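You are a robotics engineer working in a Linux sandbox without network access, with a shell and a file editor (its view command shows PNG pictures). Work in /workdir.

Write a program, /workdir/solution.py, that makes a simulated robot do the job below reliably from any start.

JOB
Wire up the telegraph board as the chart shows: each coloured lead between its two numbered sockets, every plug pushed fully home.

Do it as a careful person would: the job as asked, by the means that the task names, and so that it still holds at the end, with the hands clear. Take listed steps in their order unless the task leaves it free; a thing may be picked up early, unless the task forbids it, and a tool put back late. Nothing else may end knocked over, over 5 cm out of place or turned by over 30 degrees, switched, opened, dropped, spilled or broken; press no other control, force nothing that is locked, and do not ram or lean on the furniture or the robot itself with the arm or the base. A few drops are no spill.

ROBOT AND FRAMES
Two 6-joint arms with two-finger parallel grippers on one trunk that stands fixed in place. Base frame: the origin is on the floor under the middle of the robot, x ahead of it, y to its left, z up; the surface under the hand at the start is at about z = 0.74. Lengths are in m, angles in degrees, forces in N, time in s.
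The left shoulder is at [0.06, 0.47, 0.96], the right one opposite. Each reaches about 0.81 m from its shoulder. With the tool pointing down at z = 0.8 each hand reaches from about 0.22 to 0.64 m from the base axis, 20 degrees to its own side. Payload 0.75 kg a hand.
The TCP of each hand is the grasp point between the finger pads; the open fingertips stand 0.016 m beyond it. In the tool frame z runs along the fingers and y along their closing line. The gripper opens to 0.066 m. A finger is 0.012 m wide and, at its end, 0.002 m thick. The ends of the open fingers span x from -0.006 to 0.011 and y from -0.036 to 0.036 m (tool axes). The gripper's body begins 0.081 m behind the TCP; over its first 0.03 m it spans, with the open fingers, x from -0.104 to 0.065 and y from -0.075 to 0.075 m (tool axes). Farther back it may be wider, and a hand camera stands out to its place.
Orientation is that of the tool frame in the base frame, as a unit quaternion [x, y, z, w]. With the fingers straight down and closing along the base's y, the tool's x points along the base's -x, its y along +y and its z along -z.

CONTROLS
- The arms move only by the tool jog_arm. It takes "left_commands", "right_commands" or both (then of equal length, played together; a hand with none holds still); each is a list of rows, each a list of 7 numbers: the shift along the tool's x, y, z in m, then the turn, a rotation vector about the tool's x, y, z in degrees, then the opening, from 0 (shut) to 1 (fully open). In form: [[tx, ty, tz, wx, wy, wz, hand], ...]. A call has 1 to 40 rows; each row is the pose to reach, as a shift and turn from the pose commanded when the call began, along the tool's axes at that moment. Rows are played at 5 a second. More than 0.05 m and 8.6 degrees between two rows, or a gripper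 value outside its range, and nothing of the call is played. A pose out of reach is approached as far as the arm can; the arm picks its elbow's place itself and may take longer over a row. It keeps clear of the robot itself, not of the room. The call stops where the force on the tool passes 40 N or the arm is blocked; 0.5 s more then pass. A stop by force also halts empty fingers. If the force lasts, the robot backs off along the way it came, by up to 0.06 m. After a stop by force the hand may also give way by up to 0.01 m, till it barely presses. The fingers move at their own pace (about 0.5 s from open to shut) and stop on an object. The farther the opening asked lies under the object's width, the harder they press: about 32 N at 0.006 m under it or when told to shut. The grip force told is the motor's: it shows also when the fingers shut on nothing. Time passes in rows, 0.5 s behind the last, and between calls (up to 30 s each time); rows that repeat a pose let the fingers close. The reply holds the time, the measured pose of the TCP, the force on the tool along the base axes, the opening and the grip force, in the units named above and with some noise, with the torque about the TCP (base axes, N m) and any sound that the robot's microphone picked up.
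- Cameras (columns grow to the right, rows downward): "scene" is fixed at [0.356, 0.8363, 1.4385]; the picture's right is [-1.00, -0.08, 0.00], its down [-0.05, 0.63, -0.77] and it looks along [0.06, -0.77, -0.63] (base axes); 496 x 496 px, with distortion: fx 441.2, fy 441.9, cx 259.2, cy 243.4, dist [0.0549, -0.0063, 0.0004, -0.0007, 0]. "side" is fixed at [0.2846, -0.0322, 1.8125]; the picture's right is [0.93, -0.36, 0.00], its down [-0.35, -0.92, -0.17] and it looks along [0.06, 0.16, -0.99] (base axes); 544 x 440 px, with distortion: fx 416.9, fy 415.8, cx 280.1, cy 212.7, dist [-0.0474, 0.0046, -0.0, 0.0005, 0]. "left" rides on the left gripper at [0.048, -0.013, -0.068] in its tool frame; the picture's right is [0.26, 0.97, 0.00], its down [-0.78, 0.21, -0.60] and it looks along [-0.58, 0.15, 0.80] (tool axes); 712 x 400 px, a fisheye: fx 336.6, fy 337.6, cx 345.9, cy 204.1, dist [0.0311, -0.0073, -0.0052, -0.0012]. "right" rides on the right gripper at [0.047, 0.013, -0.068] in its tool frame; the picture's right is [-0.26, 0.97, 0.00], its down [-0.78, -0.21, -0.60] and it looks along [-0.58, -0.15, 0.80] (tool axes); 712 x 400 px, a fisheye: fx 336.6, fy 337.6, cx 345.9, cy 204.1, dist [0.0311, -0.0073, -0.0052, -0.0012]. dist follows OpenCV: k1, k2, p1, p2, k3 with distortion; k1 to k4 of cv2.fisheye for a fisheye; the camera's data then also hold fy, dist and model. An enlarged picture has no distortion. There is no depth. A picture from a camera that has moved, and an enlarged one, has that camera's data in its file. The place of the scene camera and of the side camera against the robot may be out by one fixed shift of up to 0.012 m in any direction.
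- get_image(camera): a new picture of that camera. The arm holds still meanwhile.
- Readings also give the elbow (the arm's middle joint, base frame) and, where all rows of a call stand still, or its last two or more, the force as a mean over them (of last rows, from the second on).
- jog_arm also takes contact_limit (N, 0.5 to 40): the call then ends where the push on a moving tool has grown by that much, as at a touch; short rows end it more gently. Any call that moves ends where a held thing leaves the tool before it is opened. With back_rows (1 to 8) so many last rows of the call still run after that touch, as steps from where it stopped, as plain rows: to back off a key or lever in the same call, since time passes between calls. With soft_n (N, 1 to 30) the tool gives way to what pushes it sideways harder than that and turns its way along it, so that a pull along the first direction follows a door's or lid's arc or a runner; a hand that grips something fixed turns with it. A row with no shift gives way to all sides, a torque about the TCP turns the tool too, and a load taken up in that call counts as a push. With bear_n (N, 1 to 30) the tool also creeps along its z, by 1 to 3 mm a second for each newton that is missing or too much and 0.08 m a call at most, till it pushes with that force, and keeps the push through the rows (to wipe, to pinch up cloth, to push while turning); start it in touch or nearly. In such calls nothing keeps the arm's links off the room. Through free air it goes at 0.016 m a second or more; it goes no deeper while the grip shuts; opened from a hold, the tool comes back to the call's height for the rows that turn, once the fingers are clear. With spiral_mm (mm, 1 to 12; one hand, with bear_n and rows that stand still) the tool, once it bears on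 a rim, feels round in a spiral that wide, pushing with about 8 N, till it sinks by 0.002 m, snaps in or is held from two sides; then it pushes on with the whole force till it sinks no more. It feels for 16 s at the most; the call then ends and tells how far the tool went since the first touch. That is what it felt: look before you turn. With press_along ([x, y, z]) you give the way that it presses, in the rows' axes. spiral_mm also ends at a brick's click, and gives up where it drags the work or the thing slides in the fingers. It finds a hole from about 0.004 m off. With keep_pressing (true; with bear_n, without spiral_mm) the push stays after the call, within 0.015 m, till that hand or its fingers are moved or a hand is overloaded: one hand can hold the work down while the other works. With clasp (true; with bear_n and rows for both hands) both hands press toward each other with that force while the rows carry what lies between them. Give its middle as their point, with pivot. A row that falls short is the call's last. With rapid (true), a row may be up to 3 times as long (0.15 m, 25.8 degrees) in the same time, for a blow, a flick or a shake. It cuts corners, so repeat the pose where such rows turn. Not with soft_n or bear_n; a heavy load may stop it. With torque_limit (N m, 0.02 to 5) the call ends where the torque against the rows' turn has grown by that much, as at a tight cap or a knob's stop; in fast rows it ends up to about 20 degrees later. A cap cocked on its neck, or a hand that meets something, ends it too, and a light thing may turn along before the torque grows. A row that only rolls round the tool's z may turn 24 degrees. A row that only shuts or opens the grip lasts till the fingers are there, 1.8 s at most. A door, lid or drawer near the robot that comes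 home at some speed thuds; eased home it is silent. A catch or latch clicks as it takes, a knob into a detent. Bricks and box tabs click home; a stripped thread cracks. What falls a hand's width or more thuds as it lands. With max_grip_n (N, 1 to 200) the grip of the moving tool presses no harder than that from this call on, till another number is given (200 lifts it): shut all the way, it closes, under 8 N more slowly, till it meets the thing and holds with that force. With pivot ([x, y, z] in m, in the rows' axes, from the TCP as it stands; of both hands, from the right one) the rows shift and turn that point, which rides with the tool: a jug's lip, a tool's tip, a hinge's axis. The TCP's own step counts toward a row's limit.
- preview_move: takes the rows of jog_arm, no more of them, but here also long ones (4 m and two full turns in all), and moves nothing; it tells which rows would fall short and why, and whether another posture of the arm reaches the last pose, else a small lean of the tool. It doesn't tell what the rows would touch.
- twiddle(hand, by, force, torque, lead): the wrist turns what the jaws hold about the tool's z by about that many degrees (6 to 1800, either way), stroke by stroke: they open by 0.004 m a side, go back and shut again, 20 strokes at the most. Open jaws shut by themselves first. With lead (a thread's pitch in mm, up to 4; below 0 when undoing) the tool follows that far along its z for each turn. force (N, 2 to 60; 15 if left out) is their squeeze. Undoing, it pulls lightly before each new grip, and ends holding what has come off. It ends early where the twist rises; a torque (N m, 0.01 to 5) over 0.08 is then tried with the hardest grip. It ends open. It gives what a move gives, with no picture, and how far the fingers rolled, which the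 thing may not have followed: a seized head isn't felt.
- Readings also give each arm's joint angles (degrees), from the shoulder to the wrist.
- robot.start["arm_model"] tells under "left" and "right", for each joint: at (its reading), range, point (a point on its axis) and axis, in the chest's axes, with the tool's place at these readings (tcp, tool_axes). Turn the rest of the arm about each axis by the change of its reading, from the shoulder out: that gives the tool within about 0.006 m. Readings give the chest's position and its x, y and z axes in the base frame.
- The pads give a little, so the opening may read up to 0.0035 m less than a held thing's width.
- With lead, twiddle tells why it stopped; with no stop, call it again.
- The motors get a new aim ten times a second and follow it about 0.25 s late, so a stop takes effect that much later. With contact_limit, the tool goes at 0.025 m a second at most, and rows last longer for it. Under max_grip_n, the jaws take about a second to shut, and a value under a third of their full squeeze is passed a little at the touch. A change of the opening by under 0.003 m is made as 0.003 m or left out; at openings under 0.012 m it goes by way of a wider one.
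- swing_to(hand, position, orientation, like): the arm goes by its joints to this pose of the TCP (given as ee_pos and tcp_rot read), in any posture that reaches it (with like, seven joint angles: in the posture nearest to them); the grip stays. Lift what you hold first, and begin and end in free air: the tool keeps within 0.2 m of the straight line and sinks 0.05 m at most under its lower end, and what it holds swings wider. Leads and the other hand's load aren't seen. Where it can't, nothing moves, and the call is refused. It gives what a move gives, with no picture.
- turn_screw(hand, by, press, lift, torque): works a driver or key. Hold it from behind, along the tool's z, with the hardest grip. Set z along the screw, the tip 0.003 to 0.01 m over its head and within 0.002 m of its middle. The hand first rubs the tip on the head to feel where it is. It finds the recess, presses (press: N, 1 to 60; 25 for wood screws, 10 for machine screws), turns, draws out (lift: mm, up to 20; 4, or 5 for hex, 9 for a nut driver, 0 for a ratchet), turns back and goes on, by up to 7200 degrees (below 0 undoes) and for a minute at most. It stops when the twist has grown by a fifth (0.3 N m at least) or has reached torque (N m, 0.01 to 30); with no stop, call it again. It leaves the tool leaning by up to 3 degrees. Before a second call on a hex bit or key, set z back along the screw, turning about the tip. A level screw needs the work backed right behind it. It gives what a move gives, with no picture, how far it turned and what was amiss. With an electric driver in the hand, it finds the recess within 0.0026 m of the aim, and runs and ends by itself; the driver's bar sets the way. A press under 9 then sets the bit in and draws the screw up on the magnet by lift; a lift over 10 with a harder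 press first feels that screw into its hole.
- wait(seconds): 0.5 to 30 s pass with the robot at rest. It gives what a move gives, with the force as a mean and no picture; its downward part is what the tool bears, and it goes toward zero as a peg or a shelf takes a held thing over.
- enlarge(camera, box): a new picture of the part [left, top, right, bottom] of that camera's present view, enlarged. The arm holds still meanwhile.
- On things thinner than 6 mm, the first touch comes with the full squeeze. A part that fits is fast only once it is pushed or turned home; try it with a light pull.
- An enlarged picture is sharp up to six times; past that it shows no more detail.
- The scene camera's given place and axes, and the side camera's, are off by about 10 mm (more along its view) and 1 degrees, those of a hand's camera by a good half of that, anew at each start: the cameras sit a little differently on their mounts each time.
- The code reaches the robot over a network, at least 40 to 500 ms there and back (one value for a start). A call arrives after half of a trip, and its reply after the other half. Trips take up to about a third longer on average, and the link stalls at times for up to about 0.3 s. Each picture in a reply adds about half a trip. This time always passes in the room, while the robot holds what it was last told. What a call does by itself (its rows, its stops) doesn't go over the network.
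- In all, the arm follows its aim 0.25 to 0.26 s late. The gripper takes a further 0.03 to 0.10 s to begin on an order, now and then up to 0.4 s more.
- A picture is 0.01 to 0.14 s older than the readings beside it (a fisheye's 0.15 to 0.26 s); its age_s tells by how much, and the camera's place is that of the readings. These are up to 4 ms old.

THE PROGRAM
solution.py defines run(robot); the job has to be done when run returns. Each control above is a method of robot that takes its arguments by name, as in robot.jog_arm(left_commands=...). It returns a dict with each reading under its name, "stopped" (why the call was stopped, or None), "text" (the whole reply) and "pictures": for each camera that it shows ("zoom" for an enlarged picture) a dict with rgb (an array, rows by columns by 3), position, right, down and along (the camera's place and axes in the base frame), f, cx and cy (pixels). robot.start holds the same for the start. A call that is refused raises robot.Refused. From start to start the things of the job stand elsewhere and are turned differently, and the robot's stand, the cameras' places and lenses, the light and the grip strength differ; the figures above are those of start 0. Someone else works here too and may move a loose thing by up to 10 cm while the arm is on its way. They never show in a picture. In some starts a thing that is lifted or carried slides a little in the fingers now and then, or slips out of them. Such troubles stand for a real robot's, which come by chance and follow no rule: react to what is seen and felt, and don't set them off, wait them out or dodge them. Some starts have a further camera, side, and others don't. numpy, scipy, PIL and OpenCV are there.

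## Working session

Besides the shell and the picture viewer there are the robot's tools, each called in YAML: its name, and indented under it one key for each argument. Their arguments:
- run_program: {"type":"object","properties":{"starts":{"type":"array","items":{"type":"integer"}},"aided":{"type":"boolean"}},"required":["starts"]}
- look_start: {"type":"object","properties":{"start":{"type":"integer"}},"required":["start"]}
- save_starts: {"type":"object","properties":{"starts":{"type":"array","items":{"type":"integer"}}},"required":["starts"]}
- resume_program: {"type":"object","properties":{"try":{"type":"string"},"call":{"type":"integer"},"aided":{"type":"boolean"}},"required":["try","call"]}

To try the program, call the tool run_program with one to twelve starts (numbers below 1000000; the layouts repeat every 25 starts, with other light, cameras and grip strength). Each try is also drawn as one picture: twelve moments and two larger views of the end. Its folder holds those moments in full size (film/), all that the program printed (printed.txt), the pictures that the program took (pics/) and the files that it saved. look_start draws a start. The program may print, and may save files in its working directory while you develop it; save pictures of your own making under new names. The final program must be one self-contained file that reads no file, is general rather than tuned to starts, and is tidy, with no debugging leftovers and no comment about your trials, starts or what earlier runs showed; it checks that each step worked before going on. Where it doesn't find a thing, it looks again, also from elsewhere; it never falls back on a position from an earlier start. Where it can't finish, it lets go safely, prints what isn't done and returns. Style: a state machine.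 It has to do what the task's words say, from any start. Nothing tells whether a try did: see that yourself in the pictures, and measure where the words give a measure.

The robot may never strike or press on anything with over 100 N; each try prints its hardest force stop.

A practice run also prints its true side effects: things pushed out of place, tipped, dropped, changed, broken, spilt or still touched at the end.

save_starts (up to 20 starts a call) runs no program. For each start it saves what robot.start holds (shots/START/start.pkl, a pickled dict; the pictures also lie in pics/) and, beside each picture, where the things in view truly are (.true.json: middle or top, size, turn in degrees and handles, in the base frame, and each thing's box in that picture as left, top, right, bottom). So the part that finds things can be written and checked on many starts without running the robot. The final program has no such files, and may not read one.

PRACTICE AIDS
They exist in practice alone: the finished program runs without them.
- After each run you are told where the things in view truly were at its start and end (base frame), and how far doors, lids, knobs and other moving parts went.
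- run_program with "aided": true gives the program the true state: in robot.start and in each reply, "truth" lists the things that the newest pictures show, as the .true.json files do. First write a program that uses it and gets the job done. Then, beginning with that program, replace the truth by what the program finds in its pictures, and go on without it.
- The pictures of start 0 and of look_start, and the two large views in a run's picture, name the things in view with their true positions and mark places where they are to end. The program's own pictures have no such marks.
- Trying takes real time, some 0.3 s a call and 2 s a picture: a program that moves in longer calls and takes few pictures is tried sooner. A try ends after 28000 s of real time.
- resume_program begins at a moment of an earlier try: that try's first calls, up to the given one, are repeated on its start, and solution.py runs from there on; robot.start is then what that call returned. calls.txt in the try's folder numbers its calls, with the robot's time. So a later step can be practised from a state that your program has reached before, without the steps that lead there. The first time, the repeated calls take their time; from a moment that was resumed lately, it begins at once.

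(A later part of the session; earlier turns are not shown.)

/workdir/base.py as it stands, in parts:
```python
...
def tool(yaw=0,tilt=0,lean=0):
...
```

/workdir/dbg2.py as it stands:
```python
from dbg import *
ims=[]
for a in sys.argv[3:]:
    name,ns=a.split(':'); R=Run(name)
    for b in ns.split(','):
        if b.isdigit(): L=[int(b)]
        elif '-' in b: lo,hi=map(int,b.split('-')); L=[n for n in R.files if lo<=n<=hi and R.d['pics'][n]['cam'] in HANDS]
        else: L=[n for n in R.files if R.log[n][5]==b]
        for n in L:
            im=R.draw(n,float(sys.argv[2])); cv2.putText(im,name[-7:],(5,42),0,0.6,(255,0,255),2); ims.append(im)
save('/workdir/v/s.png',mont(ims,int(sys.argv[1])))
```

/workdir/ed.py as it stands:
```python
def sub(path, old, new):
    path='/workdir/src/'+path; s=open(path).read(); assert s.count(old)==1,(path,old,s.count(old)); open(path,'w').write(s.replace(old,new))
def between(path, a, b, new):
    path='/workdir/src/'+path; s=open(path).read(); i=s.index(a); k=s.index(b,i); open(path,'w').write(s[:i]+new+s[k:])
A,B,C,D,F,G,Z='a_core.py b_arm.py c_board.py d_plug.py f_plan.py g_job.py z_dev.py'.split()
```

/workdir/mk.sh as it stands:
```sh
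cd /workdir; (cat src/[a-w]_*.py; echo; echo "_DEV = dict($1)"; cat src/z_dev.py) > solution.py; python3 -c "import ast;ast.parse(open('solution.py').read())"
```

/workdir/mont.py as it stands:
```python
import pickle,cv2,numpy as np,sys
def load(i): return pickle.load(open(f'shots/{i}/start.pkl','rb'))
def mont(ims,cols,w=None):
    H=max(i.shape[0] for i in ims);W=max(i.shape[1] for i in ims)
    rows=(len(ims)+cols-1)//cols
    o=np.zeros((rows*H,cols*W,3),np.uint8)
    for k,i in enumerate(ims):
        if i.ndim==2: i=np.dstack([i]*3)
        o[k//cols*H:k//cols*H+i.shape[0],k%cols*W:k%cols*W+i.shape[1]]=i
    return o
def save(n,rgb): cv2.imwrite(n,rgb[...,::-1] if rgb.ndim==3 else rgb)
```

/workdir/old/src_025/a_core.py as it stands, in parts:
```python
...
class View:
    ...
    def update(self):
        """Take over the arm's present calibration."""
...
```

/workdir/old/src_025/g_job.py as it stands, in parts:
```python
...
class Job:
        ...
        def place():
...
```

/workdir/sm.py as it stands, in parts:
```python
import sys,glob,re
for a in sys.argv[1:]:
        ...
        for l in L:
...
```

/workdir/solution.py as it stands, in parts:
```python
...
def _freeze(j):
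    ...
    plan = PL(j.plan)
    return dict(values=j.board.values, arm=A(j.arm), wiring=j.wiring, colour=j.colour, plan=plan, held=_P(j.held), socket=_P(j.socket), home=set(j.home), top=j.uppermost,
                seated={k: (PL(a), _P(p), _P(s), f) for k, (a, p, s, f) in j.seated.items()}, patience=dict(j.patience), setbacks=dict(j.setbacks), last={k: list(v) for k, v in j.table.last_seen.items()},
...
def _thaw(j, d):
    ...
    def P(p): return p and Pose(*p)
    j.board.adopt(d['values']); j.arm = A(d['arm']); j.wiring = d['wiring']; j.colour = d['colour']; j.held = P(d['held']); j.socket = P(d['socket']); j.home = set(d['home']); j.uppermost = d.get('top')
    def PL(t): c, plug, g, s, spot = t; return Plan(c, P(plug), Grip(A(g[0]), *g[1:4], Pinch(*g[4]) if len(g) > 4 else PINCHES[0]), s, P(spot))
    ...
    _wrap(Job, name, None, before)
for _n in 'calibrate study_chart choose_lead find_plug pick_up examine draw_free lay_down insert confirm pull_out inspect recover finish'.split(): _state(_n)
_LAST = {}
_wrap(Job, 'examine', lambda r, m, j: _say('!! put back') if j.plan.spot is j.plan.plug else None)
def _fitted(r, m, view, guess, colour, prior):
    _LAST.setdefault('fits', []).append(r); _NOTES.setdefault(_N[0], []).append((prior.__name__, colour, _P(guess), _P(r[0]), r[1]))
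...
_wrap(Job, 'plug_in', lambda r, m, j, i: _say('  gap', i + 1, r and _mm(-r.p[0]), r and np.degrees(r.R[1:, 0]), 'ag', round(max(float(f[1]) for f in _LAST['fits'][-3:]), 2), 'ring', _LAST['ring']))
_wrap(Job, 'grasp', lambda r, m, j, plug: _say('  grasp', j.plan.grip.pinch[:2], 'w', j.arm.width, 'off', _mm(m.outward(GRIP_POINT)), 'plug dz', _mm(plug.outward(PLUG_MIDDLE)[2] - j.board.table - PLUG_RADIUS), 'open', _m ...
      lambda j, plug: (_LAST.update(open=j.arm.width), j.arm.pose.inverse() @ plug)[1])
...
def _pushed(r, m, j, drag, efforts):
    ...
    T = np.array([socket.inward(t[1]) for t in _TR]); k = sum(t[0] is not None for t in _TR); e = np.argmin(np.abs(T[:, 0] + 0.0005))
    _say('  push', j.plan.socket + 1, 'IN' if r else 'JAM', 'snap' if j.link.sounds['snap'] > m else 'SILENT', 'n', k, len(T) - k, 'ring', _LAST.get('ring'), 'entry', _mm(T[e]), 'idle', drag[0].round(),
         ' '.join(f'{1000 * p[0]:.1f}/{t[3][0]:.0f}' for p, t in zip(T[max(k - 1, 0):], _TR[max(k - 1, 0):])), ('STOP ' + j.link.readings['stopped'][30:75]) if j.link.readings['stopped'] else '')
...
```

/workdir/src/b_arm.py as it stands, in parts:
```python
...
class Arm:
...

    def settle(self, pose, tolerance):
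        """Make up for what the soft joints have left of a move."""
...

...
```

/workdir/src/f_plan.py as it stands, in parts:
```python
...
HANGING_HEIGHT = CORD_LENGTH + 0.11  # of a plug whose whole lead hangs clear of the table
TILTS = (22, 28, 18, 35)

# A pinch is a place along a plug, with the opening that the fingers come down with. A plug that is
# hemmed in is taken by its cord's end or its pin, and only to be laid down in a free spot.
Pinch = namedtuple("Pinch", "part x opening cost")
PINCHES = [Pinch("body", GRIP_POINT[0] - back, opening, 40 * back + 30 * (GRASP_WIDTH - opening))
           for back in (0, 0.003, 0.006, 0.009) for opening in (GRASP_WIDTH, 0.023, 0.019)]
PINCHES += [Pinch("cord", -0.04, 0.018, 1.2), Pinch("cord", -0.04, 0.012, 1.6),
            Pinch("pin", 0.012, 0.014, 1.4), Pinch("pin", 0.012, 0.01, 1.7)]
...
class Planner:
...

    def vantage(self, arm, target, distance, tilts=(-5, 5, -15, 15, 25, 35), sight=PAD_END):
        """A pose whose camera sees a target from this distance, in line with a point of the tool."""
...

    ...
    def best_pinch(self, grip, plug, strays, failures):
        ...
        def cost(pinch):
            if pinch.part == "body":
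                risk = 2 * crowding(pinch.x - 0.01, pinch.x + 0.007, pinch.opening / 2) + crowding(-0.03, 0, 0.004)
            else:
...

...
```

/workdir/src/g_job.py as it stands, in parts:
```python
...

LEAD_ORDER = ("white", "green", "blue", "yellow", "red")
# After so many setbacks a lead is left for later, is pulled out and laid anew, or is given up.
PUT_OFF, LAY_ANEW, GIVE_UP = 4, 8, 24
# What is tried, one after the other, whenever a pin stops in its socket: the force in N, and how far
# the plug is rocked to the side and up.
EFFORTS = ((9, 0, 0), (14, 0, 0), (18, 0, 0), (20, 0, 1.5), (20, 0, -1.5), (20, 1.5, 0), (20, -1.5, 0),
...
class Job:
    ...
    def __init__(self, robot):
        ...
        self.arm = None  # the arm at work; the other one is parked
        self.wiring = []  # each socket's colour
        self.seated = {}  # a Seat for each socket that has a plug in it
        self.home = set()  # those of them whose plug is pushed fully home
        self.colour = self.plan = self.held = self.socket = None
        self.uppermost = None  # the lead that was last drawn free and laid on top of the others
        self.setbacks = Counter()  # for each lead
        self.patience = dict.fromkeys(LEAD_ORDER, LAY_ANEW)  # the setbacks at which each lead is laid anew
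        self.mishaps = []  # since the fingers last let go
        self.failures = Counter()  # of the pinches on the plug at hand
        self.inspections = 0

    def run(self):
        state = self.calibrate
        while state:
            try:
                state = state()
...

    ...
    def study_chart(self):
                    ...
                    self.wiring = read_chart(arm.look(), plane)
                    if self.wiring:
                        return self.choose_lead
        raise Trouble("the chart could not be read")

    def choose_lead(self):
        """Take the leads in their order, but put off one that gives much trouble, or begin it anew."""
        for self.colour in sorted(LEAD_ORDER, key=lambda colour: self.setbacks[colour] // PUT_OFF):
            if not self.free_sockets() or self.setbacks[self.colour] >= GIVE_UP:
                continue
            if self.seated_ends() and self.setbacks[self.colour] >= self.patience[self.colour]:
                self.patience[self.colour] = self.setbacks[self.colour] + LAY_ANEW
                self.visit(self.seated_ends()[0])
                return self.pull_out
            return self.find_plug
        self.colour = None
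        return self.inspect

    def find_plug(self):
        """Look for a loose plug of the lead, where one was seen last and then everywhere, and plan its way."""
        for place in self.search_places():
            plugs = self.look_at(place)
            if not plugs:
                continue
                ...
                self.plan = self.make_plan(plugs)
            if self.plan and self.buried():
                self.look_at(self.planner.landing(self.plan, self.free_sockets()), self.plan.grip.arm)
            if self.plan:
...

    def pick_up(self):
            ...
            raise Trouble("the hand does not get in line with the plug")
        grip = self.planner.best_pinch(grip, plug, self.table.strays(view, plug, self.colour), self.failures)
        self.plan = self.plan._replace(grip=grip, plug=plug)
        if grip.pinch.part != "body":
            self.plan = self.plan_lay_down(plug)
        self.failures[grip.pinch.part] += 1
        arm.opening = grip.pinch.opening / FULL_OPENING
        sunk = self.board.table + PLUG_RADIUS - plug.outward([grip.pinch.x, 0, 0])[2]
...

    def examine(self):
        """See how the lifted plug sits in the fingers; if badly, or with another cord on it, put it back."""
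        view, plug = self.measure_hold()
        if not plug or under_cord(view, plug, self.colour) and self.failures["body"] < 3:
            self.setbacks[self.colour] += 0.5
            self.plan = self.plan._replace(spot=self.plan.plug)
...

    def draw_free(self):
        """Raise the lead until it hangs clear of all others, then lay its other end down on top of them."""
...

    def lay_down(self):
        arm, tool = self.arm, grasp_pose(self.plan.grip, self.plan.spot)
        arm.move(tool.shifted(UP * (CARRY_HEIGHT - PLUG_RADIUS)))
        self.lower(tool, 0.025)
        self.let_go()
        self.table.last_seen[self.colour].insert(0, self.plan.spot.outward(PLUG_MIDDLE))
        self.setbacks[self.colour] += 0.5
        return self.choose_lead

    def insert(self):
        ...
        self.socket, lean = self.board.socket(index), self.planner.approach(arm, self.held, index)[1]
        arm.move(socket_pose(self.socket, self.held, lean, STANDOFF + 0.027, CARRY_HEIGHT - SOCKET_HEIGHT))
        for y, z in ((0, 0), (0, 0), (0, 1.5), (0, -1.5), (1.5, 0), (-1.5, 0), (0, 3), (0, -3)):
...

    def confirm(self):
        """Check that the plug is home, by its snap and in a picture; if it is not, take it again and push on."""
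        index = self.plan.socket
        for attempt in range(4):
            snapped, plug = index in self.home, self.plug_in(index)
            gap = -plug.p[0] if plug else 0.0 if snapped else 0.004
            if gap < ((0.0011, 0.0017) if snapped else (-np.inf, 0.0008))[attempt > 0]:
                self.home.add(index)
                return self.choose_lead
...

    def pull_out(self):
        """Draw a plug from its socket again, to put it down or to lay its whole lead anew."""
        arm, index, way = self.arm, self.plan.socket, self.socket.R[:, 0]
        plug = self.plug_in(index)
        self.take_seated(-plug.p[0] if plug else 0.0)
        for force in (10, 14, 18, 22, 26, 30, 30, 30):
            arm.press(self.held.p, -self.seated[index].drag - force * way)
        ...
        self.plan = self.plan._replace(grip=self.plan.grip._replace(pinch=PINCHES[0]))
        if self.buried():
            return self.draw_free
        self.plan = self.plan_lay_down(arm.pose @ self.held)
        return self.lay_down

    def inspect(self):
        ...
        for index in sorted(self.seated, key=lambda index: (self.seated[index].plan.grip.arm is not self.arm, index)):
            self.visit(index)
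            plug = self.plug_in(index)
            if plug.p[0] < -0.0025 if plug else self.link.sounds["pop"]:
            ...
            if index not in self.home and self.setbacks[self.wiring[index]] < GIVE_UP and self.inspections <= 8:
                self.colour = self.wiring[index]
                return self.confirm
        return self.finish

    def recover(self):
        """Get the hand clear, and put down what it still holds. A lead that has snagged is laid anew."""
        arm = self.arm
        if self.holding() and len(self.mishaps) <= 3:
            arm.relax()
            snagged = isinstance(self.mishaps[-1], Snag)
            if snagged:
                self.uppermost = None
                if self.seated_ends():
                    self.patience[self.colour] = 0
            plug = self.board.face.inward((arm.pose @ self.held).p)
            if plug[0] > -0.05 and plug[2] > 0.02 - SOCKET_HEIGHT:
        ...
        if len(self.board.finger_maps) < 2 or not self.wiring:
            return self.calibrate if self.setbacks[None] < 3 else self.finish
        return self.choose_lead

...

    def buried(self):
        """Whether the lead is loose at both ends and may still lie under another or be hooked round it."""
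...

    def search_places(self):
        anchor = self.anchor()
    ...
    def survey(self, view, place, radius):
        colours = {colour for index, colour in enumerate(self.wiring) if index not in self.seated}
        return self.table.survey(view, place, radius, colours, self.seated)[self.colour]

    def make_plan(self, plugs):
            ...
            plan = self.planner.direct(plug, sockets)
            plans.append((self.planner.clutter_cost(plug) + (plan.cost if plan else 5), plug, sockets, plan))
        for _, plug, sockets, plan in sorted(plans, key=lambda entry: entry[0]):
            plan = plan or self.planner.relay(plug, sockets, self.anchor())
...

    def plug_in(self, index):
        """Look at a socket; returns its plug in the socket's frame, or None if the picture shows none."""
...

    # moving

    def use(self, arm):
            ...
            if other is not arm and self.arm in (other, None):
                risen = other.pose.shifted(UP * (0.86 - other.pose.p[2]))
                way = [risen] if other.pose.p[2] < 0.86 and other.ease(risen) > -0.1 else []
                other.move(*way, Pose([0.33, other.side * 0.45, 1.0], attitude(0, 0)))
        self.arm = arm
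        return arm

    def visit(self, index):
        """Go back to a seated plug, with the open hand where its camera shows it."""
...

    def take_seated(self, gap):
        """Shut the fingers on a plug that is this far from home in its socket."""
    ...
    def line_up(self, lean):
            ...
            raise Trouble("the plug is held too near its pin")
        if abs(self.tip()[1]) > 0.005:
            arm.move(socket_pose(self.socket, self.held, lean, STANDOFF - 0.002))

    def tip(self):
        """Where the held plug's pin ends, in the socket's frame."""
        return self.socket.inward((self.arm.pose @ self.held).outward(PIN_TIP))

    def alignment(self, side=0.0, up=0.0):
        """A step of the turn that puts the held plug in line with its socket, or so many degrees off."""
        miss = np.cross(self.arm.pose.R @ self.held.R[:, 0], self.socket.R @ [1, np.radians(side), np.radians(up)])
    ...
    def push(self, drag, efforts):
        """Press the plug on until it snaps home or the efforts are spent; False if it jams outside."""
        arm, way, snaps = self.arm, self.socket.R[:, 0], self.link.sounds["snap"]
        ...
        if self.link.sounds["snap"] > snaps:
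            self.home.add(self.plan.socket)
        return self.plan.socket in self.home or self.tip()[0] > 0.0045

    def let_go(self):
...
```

```bash
cd /workdir && cat > t60.py <<'EOF'
from dbg import *
import json
W={'red':(1,4),'blue':(5,8),'green':(7,9),'yellow':(3,6),'white':(0,2)}
def bow(a,b):
    t=np.linspace(0,1,60)[:,None]; L=0.57*np.sqrt(0.33**2-(a-b)**2)
    return np.c_[-0.039-3*L*t*(1-t), a+(b-a)*t*t*(3-2*t)]
for s in range(25):
    P={}
    for f in glob.glob(f'shots/{s}/pics/*.true.json')+glob.glob(f'shots/{s+25}/pics/*.true.json'):
        for th in json.load(open(f))['things']:
            if th['name'].endswith('plug'): P.setdefault(th['name'].split()[0],{})[tuple(np.round(th['centre'][:2],2))]=th['centre'][:2]
    out=[]
    for face in ((0.54,0.1),(0.54,0.15),(0.49,0.15)):
        def risk(c,done):
            if not done or c not in P: return 0
            B=np.vstack([bow(*SOCKET_ROW[list(W[d])]) for d in done])+face
            return min(ramp(np.linalg.norm(B-p,axis=1).min(),0.026,0.012) for p in P[c].values())
        def cost(o): return sum(risk(c,o[:i]) for i,c in enumerate(o))
        def inv(o): return sum(LEAD_ORDER.index(a)>LEAD_ORDER.index(b) for a,b in itertools.combinations(o,2))
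        best=min(itertools.permutations(LEAD_ORDER),key=lambda o:cost(o)+0.2*inv(o))
        out.append(f"{' '.join(f'{risk(c,LEAD_ORDER[:i]):.1f}'.replace('0.0',' . ') for i,c in enumerate(LEAD_ORDER) if i>1)} {''.join(c[0] for c in best) if inv(best) else '     '} {cost(best):.1f}")
    print(f'{s:2d}',' | '.join(out))
EOF
python3 t60.py
```

```text
 0  .   .   .        0.0 |  .   .   .        0.0 |  .  0.6 0.1 gywbr 0.1
 1  .   .   .        0.0 |  .   .   .        0.0 |  .   .   .        0.0
 2  .   .   .        0.0 |  .   .  1.0 wgbry 0.0 |  .   .   .        0.0
 3  .   .   .        0.0 |  .   .   .        0.0 |  .   .   .        0.0
 4 1.0  .   .  wbgyr 0.0 |  .   .  0.8 wgbry 0.3 |  .   .   .        0.0
 5  .   .   .        0.0 |  .   .   .        0.0 |  .   .   .        0.0
 6  .   .   .        0.0 |  .   .   .        0.0 |  .   .   .        0.0
 7  .   .   .        0.0 |  .  0.2  .        0.2 |  .   .  0.1       0.1
 8  .   .   .        0.0 |  .  0.1 0.2       0.2 |  .   .   .        0.0
 9  .   .  1.0 wgbry 0.6 |  .   .   .        0.0 |  .   .   .        0.0
10  .  0.2  .        0.2 |  .   .   .        0.0 |  .   .   .        0.0
11  .   .  0.2       0.2 |  .   .   .        0.0 |  .   .   .        0.0
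12  .   .   .        0.0 |  .   .  0.3       0.3 |  .   .   .        0.0
13  .   .   .        0.0 |  .   .  0.4       0.4 |  .   .   .        0.0
14  .   .   .        0.0 |  .   .   .        0.0 |  .   .  0.6 wgbry 0.0
15 0.4  .   .  wbgyr 0.0 |  .   .   .        0.0 |  .   .  1.0 wgbry 0.0
16  .   .  0.4       0.4 |  .   .   .        0.0 |  .   .   .        0.0
17  .   .   .        0.0 |  .  0.5 0.2 wgbry 0.5 |  .   .   .        0.0
18  .   .  0.1       0.1 |  .   .   .        0.0 |  .   .   .        0.0
19  .   .   .        0.0 |  .   .   .        0.0 |  .   .  0.9 gbyrw 0.0
20  .  0.1  .        0.1 |  .   .  1.0 wgbry 0.5 |  .   .   .        0.0
21  .   .   .        0.0 |  .   .   .        0.0 |  .   .   .        0.0
22 0.1  .  1.0 gbyrw 0.1 |  .   .   .        0.0 |  .   .   .        0.0
23  .   .   .        0.0 |  .   .  0.5       0.5 |  .   .   .        0.0
24 0.1  .   .        0.1 |  .   .  1.0 wgbry 0.1 |  .   .   .        0.0
```

```bash
cd /workdir && mkdir -p old/src_031 && cp src/*.py old/src_031/ && cat > e6.py <<'EOF'
from ed import *
# arm
sub(B, '''    def settle(self, pose, tolerance):''', '''    def way_up(self, height):
        """The pose, if one is needed and within reach, that brings the tool straight up to this height."""
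        pose = self.pose.shifted(UP * (height - self.pose.p[2]))
        return [pose] if height > self.pose.p[2] + 0.005 and self.ease(pose) > -0.1 else []

    def settle(self, pose, tolerance):''')
sub(G, '''                risen = other.pose.shifted(UP * (0.86 - other.pose.p[2]))
                way = [risen] if other.pose.p[2] < 0.86 and other.ease(risen) > -0.1 else []
                other.move(*way, Pose([0.33, other.side * 0.45, 1.0], attitude(0, 0)))
''', '''                other.move(*other.way_up(0.86), Pose([0.33, other.side * 0.45, 1.0], attitude(0, 0)))
''')
# pinches
sub(F, '''# hemmed in is taken by its cord's end or its pin, and only to be laid down in a free spot.''',
       '''# hemmed in is taken by its rear, its cord's end or its pin, and only to be laid down in a free spot.''')
sub(F, '''PINCHES = [Pinch("body", GRIP_POINT[0] - back, opening, 40 * back + 30 * (GRASP_WIDTH - opening))
           for back in (0, 0.003, 0.006, 0.009) for opening in (GRASP_WIDTH, 0.023, 0.019)]
''', '''PINCHES = [Pinch(part, GRIP_POINT[0] - back, opening, cost + 30 * (GRASP_WIDTH - opening))
           for part, back, cost in (("body", 0, 0), ("body", 0.003, 0.12), ("body", 0.006, 0.3), ("rear", 0.01, 0.8))
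           for opening in (GRASP_WIDTH, 0.023, 0.019)]
''')
sub(F, '''            if pinch.part == "body":
''', '''            if pinch.part in ("body", "rear"):
''')
sub(F, '''    def vantage(self,''', '''    def bow(self, sockets):
        """Where a lead's cord will run, seen from above, once it is in these two sockets."""
        (a, b), t = SOCKET_ROW[sockets], np.linspace(0, 1, 60)
        x = PLUG_TAIL[0] - 1.7 * np.sqrt(max(0.0, CORD_LENGTH ** 2 - (a - b) ** 2)) * t * (1 - t)
        return self.board.face.outward(np.c_[x, a + (b - a) * t * t * (3 - 2 * t), 0 * t])[:, :2]

    def order(self, wiring):
        """The leads in their usual order, unless that puts cords over both loose plugs of a later one."""
        bows = {colour: self.bow(np.array(wiring) == colour) for colour in LEAD_ORDER}

        def covered(place, colours):
            return ramp(min(np.linalg.norm(bows[colour] - place[:2], axis=1).min() for colour in colours), 0.026, 0.012)

        def cost(order):
            swaps = sum(LEAD_ORDER.index(a) > LEAD_ORDER.index(b) for a, b in itertools.combinations(order, 2))
            return 0.28 * swaps + sum(min((covered(place, order[:k]) for place in self.table.last_seen[order[k]]), default=0)
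                                      for k in range(1, len(order)))

        return min(itertools.permutations(LEAD_ORDER), key=cost)

    def vantage(self,''')
sub(F, '''TILTS = (22, 28, 18, 35)
''', '''TILTS = (22, 28, 18, 35)
LEAD_ORDER = ("white", "green", "blue", "yellow", "red")
''')
sub(G, '''LEAD_ORDER = ("white", "green", "blue", "yellow", "red")
''', '')
# job
between(G, '''        self.wiring = []''', '''    def run(self):''', '''        self.wiring = []  # each socket's colour
        self.order = ()  # of the leads
        self.seated = {}  # a Seat for each socket that has a plug in it
        self.home = set()  # those of them whose plug is pushed fully home
        self.colour = self.plan = self.held = self.socket = None
        self.uppermost = None  # the lead that was last drawn free and laid on top of the others
        self.tangled = set()  # leads that are to be pulled out and laid anew
        self.setbacks = Counter()  # for each lead
        self.patience = dict.fromkeys(LEAD_ORDER, LAY_ANEW)  # the setbacks at which a lead counts as tangled
        self.stuck = Counter()  # for each socket, how often its plug would not go home
        self.tries = []  # the part and place of each pinch since the last good one
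        self.mishaps = []  # the troubles since the fingers last let go
        self.inspections = 0

''')
sub(G, '''                    if self.wiring:
                        return self.choose_lead
        raise Trouble("the chart could not be read")
''', '''                    if self.wiring:
                        return self.survey_table
        raise Trouble("the chart could not be read")

    def survey_table(self):
        """See where the loose plugs lie, and settle the order of the leads."""
        self.order = LEAD_ORDER
        for y in -self.arm.side * np.linspace(-0.31, 0.31, 6):
            self.look_at(self.board.face.outward([-0.12, y, PLUG_RADIUS - SOCKET_HEIGHT]))
        self.order = self.planner.order(self.wiring)
        return self.choose_lead
''')
between(G, '''    def choose_lead(self):''', '''    def find_plug(self):''', '''    def choose_lead(self):
        """Take the leads in their order, but put off one that gives much trouble, or begin it anew."""
        for self.colour in sorted(self.order, key=lambda colour: (colour not in self.tangled,
                                                                  self.setbacks[colour] // PUT_OFF)):
            setbacks, ends = self.setbacks[self.colour], self.seated_ends()
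            if setbacks >= GIVE_UP:
                continue
            if ends and (self.colour in self.tangled or len(ends) == 1 and setbacks >= self.patience[self.colour]):
                self.patience[self.colour] = setbacks + LAY_ANEW
                self.plan = self.seated[ends[0]].plan
                return self.pull_out
            self.tangled.discard(self.colour)
            if len(ends) < 2:
                return self.find_plug
        self.colour = None
        return self.inspect

''')
sub(G, '''            if self.plan and self.buried():
''', '''            if self.plan and self.needs_airing():
''')
sub(G, '''self.table.strays(view, plug, self.colour), self.failures)
''', '''self.table.strays(view, plug, self.colour), self.failures(plug))
''')
sub(G, '''        self.failures[grip.pinch.part] += 1
''', '''        self.tries.append((grip.pinch.part, plug.p))
''')
between(G, '''        if not plug or under_cord(view''', '''    def draw_free(self):''', '''        if not plug or under_cord(view, plug, self.colour) and sum(part == "body" for part, _ in self.tries) < 5:
            self.setbacks[self.colour] += 0.5
            self.plan = self.plan._replace(spot=self.plan.plug)
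            return self.lay_down
        self.tries = []
        return self.draw_free if self.needs_airing() else self.lay_down if self.plan.spot else self.insert

''')
sub(G, '''        arm.move(tool.shifted(UP * (CARRY_HEIGHT - PLUG_RADIUS)))
''', '''        arm.move(tool.shifted(UP * (CARRY_HEIGHT - PLUG_RADIUS)), step=0.018)
''')
between(G, '''        arm.move(socket_pose(self.socket, self.held, lean, STANDOFF + 0.027''', '''    def pull_out(self):''',
'''        arm.move(socket_pose(self.socket, self.held, lean, STANDOFF + 0.027, CARRY_HEIGHT - SOCKET_HEIGHT), step=0.022)
        for y, z in ((0, 0), (0, 0), (0, 1.5), (0, -1.5), (1.5, 0), (-1.5, 0), (0, 3), (0, -3)):
            self.line_up(lean)
            drag = self.steer_in(np.array([0, y, z]) / 1000)
            self.push(drag, EFFORTS)
            if index in self.home or self.tip()[0] > 0.0045 and self.measure_hold()[1] and self.tip()[0] > 0.003:
                self.seated[index] = Seat(self.plan, self.socket, drawn_back(arm.pose, HOVER).shifted(0.03 * UP), drag)
                self.let_go()
                return self.confirm
        raise Trouble(f"the pin does not find socket {index + 1}")

    def confirm(self):
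        """Check that the plug is home, by its snap and in a picture; if it is not, take it again and push on.

        If it sticks time and again, a lead that runs past the socket may be pinched under its nose.
        """
        index = self.plan.socket
        for attempt in range(4):
            gap = self.gap(index)
            if gap < ((0.001, MOST_GAP) if index in self.home else (-np.inf, 0.0008))[attempt > 0]:
                self.home.add(index)
                return self.choose_lead
            if gap > 0.0025:
                self.home.discard(index)
            if attempt < 3:
                self.take_seated(gap)
                self.push(self.seated[index].drag, EFFORTS[1:3] + EFFORTS[7:8] if index in self.home else EFFORTS[1:])
                self.let_go()
        self.home.discard(index)
        self.setbacks[self.colour] += PUT_OFF
        self.stuck[index] += 1
        if self.stuck[index] == 2:
            self.tangled |= set(self.wiring[:index]) & set(self.wiring[index + 1:])
        return self.pull_out if self.setbacks[self.colour] < GIVE_UP else self.choose_lead

''')
between(G, '''        arm, index, way = self.arm, self.plan.socket, self.socket.R[:, 0]
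        plug = self.plug_in(index)''', '''        for force in (10, 14''', '''        index = self.plan.socket
        if len(self.seated_ends()) == 1:
            self.tangled.discard(self.colour)
        self.take_seated(self.gap(index))
        arm, way = self.arm, self.socket.R[:, 0]
''')
sub(G, '''            self.let_go()
            raise Trouble(f"the plug does not come out''', '''            self.let_go()
            self.tangled.discard(self.colour)
            raise Trouble(f"the plug does not come out''')
sub(G, '''        if self.buried():
            return self.draw_free
        self.plan = self.plan_lay_down''', '''        if not self.seated_ends() and not self.tangled:
            return self.draw_free
        self.plan = self.plan_lay_down''')
between(G, '''            self.visit(index)
            plug = self.plug_in(index)''', '''        return self.finish

    def recover''', '''            self.colour = self.wiring[index]
            doubtful = self.gap(index) > MOST_GAP or index not in self.home
            if doubtful and self.setbacks[self.colour] < GIVE_UP and self.inspections <= 8:
                return self.confirm
            if doubtful:
                self.home.discard(index)
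''')
sub(G, '''                if self.seated_ends():
                    self.patience[self.colour] = 0
''', '''                self.tangled.add(self.colour)
''')
sub(G, '''            return self.calibrate if self.setbacks[None] < 3 else self.finish
''', '''            return self.calibrate if self.setbacks[None] < 3 else self.finish
''')
between(G, '''    def buried(self):''', '''    def search_places(self):''', '''    def needs_airing(self):
        """Whether the lead is loose at both ends, and is on its way to a socket or may lie under another."""
        return not self.seated_ends() and (not self.plan.spot or self.uppermost != self.colour)

    def failures(self, plug):
        """How often each kind of pinch has failed on a plug where it lies."""
        return Counter(part for part, place in self.tries if np.linalg.norm(place - plug.p) < 0.035)

''')
sub(G, '''        return self.table.survey(view, place, radius, colours, self.seated)[self.colour]
''', '''        return self.table.survey(view, place, radius, colours, self.seated).get(self.colour, [])
''')
sub(G, '''            plans.append((self.planner.clutter_cost(plug) + (plan.cost if plan else 5), plug, sockets, plan))
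''', '''            cost = self.planner.clutter_cost(plug) + 2 * sum(self.failures(plug).values()) + (plan.cost if plan else 5)
            plans.append((cost, plug, sockets, plan))
''')
between(G, '''    def plug_in(self, index):''', '''    # moving''', '''    def gap(self, index):
        """Go and look how far a seated plug is from home. Where no picture tells, go by the sounds heard."""
        self.plan, self.socket, outlook, _ = self.seated[index]
        arm = self.use(self.plan.grip.arm)
        arm.opening = VIEW_WIDTH / FULL_OPENING
        arm.move(*arm.way_up(outlook.p[2]), outlook, pause=1)
        view = arm.look_closely(self.socket.outward(PLUG_MIDDLE), 0.085)
        ring = fit_ring(view, self.socket, self.socket.outward(PLUG_HULL))
        socket = self.socket = ring or self.socket

        def in_socket(plug):
            return [*socket.inward(plug.p)[1:] / 0.0001, *(socket.R.T @ plug.R[:, 0])[1:] / 0.03]

        fits = [fit_plug(view, socket @ Pose([-gap, 0, 0], np.eye(3)), self.wiring[index], in_socket)
                for gap in (0, 0.005, 0.01)]
        plug, agreement = max(fits, key=lambda fit: fit[1])
        if agreement > 0.62:
            return -socket.inward(plug.p)[0] - (0 if ring else 0.0004)
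        return 0.0 if index in self.home and self.pops == self.link.sounds["pop"] else 0.004

''')
between(G, '''    def visit(self, index):''', '''    def take_seated''', '')
between(G, '''        arm = self.arm
        for _ in range(3):
            aside = peek(''', '''            view, plug = self.measure_hold()
            if not plug:
                raise Trouble("the plug does not sit''', '''        arm = self.arm
        for _ in range(3):
            aside = peek(arm, self.held, self.socket, lean)
            self.draw_up(lean, aside)
''')
sub(G, '''        if abs(self.tip()[1]) > 0.005:
            arm.move(socket_pose(self.socket, self.held, lean, STANDOFF - 0.002))
''', '''        if abs(self.tip()[1]) > 0.005:
            self.draw_up(lean, 0.0)

    def draw_up(self, lean, aside):
        """Come to the standoff from behind, so that the joints' play lies as it will on the way in."""
        way_in = [socket_pose(self.socket, self.held, lean, STANDOFF + more, aside=aside) for more in (0.018, 0)]
        self.arm.move(*way_in, step=0.012, pause=1)
        self.arm.settle(way_in[-1], 0.004)
''')
sub(G, '''until it snaps home or the efforts are spent; False if it jams outside."""''', '''until it snaps home, jams outside the hole, or the efforts are spent."""''')
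sub(G, '''        return self.plan.socket in self.home or self.tip()[0] > 0.0045
''', '')
sub(G, '''PUT_OFF, LAY_ANEW, GIVE_UP = 4, 8, 24
''', '''PUT_OFF, LAY_ANEW, GIVE_UP = 4, 8, 24
MOST_GAP = 0.0012  # that a picture may show before a plug that is home
''')
EOF
python3 e6.py && grep -n "pops\|failures\|buried\|plug_in\|visit" src/*.py | cut -c1-150
```

```text
src/f_plan.py:139:    def best_pinch(self, grip, plug, strays, failures):
src/f_plan.py:150:                    + risk + pinch.cost + failures[pinch.part])
src/g_job.py:158:        grip = self.planner.best_pinch(grip, plug, self.table.strays(view, plug, self.colour), self.failures(plug))
src/g_job.py:345:    def failures(self, plug):
src/g_job.py:359:        visited = []
src/g_job.py:361:            visited.append(pending.pop(0))
src/g_job.py:362:            yield visited[-1]
src/g_job.py:364:                       if all(np.linalg.norm(place - other) > 0.04 for other in visited)]
src/g_job.py:389:            cost = self.planner.clutter_cost(plug) + 2 * sum(self.failures(plug).values()) + (plan.cost if plan else 5)
src/g_job.py:450:        return 0.0 if index in self.home and self.pops == self.link.sounds["pop"] else 0.004
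src/z_dev.py:72:_wrap(Job, 'plug_in', lambda r, m, j, i: _say('  gap', i + 1, r and _mm(-r.p[0]), r and np.degrees(r.R[1:, 0]), 'ag', round(max(float(
```

```bash
cd /workdir && cat > e7.py <<'EOF'
from ed import *
import re
s=open('src/g_job.py').read()
s=s.replace("self.home.discard(index)","self.home.pop(index, None)")
s=s.replace("self.home.add(index)",'self.home[index] = self.link.sounds["pop"]').replace("self.home.add(self.plan.socket)",'self.home[self.plan.socket] = self.link.sounds["pop"]')
open('src/g_job.py','w').write(s)
sub(G,'''        self.home = set()  # those of them whose plug is pushed fully home
''','''        self.home = {}  # those whose plug is fully home, each with the number of pops heard until then
''')
sub(G,'''0.0 if index in self.home and self.pops == self.link.sounds["pop"] else 0.004''','''0.0 if self.home.get(index) == self.link.sounds["pop"] else 0.004''')
sub(G,'''        self.order = ()  # of the leads
''','''        self.order = LEAD_ORDER
''')
sub(G,'''        self.order = LEAD_ORDER
        for y in''','''        for y in''')
sub(G,'''            self.tangled |= set(self.wiring[:index]) & set(self.wiring[index + 1:])
''','''            self.tangled |= ({self.wiring[other] for other in self.seated if other < index}
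                             & {self.wiring[other] for other in self.seated if other > index})
''')
between(Z,"_wrap(Job, 'plug_in'","_wrap(Job, 'grasp'","""_wrap(Job, 'gap', lambda r, m, j, i: _say('  gap', i + 1, _mm(r), '. ag', round(max(float(f[1]) for f in _LAST['fits'][-3:]), 2), 'ring', _LAST['ring']))
""")
sub(Z,"'IN' if r else 'JAM'","'IN' if j.tip()[0] > 0.0045 else 'JAM'")
sub(Z,"home=set(j.home)","home=dict(j.home), order=j.order, tangled=set(j.tangled), stuck=dict(j.stuck)")
sub(Z,"j.home = set(d['home'])","j.home = dict.fromkeys(d['home'], 0); j.order = d.get('order', LEAD_ORDER); j.tangled = set(d.get('tangled', ())); j.stuck.update(d.get('stuck', {}))")
sub(Z,"'calibrate study_chart choose_lead","'calibrate study_chart survey_table choose_lead")
sub(Z,"_LAST = {}\n","_LAST = {}\n_wrap(Job, 'survey_table', lambda r, m, j: _say('order', '' if j.order == LEAD_ORDER else '!!', j.order, [len(j.table.last_seen[c]) for c in LEAD_ORDER]))\n")
EOF
python3 e7.py; sed -i 's/gap \\d+ None/gap \\d+ (4.0|1\\.)/' sm.py; python3 - <<'EOF'
import pickle
d=pickle.load(open('/workdir/runs/031_start70/log.pkl','rb')); print([(k,v[0]) for k,v in d['snap'].items() if 265<k<360])
EOF
sh mk.sh "most=900, film=0, resume=('031_start70', 288)"; python3 -m pyflakes solution.py 2>&1 | head
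```

```text
[(267, 'confirm'), (268, 'find_plug'), (272, 'pick_up'), (281, 'examine'), (282, 'draw_free'), (288, 'insert'), (313, 'confirm'), (357, 'find_plug'), (359, 'pick_up')]
python3.13: No module named pyflakes
```

```bash
cd /workdir && sh mk.sh "most=1100, film=0, resume=('031_start70', 313), stop=lambda j,n: j.colour in ('yellow','red') and n=='pick_up' and len(j.home)==6 and 0"; sed -n 310,316p runs/031_start70/calls.txt | cut -c1-80
```

```text
310 524.9 s jog_arm
311 526.8 s jog_arm
312 528.4 s jog_arm
313 530.0 s jog_arm
314 530.3 s enlarge
315 532.5 s jog_arm
316 533.7 s jog_arm
```

resume_program:
  try: "031_start70"
  call: 313

```text
start 70: the program ran to its end; ended at 967 s after 310 calls; force stops 1, the hardest at 40 N; side effects: none; picture: runs/032_start70/film.png
truly, at the start (base frame, m): red lead middle [0.329, 0.271, 0.744]; red plug middle [0.439, 0.24, 0.746], turned -121.0 degrees; red plug middle [0.41, 0.193, 0.746], turned -121.0 degrees; blue lead middle [0.394, -0.145, 0.743]; blue plug middle [0.498, -0.19, 0.746], turned -128.0 degrees; blue plug middle [0.464, -0.234, 0.746], turned -128.0 degrees; green lead middle [0.356, 0.157, 0.743]; green plug middle [0.469, 0.145, 0.746], turned -110.0 degrees; green plug middle [0.45, 0.093, 0.746], turned -110.0 degrees; yellow lead middle [0.273, 0.315, 0.741]; yellow plug middle [0.386, 0.327, 0.746], turned -99.0 degrees; yellow plug middle [0.377, 0.272, 0.747], turned -98.0 degrees; white lead middle [0.361, -0.008, 0.743]; white plug middle [0.474, -0.003, 0.746], turned -102.0 degrees; white plug middle [0.462, -0.058, 0.746], turned -102.0 degrees
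truly, at the end (base frame, m): red lead middle [0.436, 0.247, 0.768]; red plug middle [0.532, 0.344, 0.776], turned -91.0 degrees; red plug middle [0.532, 0.126, 0.776], turned 90.0 degrees; blue lead middle [0.432, -0.036, 0.755]; blue plug middle [0.532, 0.074, 0.776], turned -90.0 degrees; blue plug middle [0.53, -0.144, 0.776], turned -91.0 degrees; green lead middle [0.494, -0.129, 0.762]; green plug middle [0.532, -0.196, 0.776], turned -91.0 degrees; green plug middle [0.532, -0.061, 0.776], turned -90.0 degrees; yellow lead middle [0.433, 0.102, 0.756]; yellow plug middle [0.532, 0.209, 0.776], turned -90.0 degrees; yellow plug middle [0.532, -0.009, 0.776], turned -90.0 degrees; white lead middle [0.424, 0.329, 0.756]; white plug middle [0.532, 0.396, 0.776], turned -90.0 degrees; white plug middle [0.532, 0.261, 0.776], turned -90.0 degrees
```

```bash
cd /workdir; grep -E "gap 9|push 9|order|!!" runs/032_start70/out.txt | cut -c1-200; python3 dbg2.py 4 0.5 032_start70:gap | tail -3
```

```text
[315]   gap 9 1.6 . ag 0.98 ring [-0.  -0.3  0.3]
[333]   push 9 IN SILENT n 0 10 ring [-0.  -0.3  0.3] entry [11.7 -0.1  0. ] idle 7.0 11.7/16 11.8/21 12.4/21 12.1/32 12.3/18 12.3/31 12.3/26 12.4/30 14.8/27 19.3/25 
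[337]   gap 9 1.1 . ag 0.98 ring [-0.  -0.1  0.2]
[351]   push 9 IN snap n 0 6 ring [-0.  -0.1  0.2] entry [12.9  0.3 -0.3] idle 7.0 12.9/18 12.9/20 13.5/19 13.4/30 13.8/25 14.1/29 
[355]   gap 9 1.4 . ag 1.0 ring [-0.  -0.3  0.4]
[366]   push 9 IN SILENT n 0 3 ring [-0.  -0.3  0.4] entry [12.   0.7 -0.2] idle 7.0 12.0/14 12.2/23 12.5/25 
[370]   gap 9 1.2 . ag 0.97 ring [-0.  -0.2  0.3]
[583]   gap 9 1.3 . ag 0.98 ring [-0.  -0.3  0.3]
[585]   gap 9 1.3 . ag 0.98 ring [-0.  -0.   0.3]
[597]   push 9 IN SILENT n 0 3 ring [-0.  -0.   0.3] entry [12.2 -0.1  0.2] idle 7.0 12.2/16 12.4/27 12.8/23 
[601]   gap 9 1.0 . ag 0.98 ring [-0.  -0.2  0.3]
[605]   gap 9 1.0 . ag 0.98 ring [-0.  -0.3  0.4]
```

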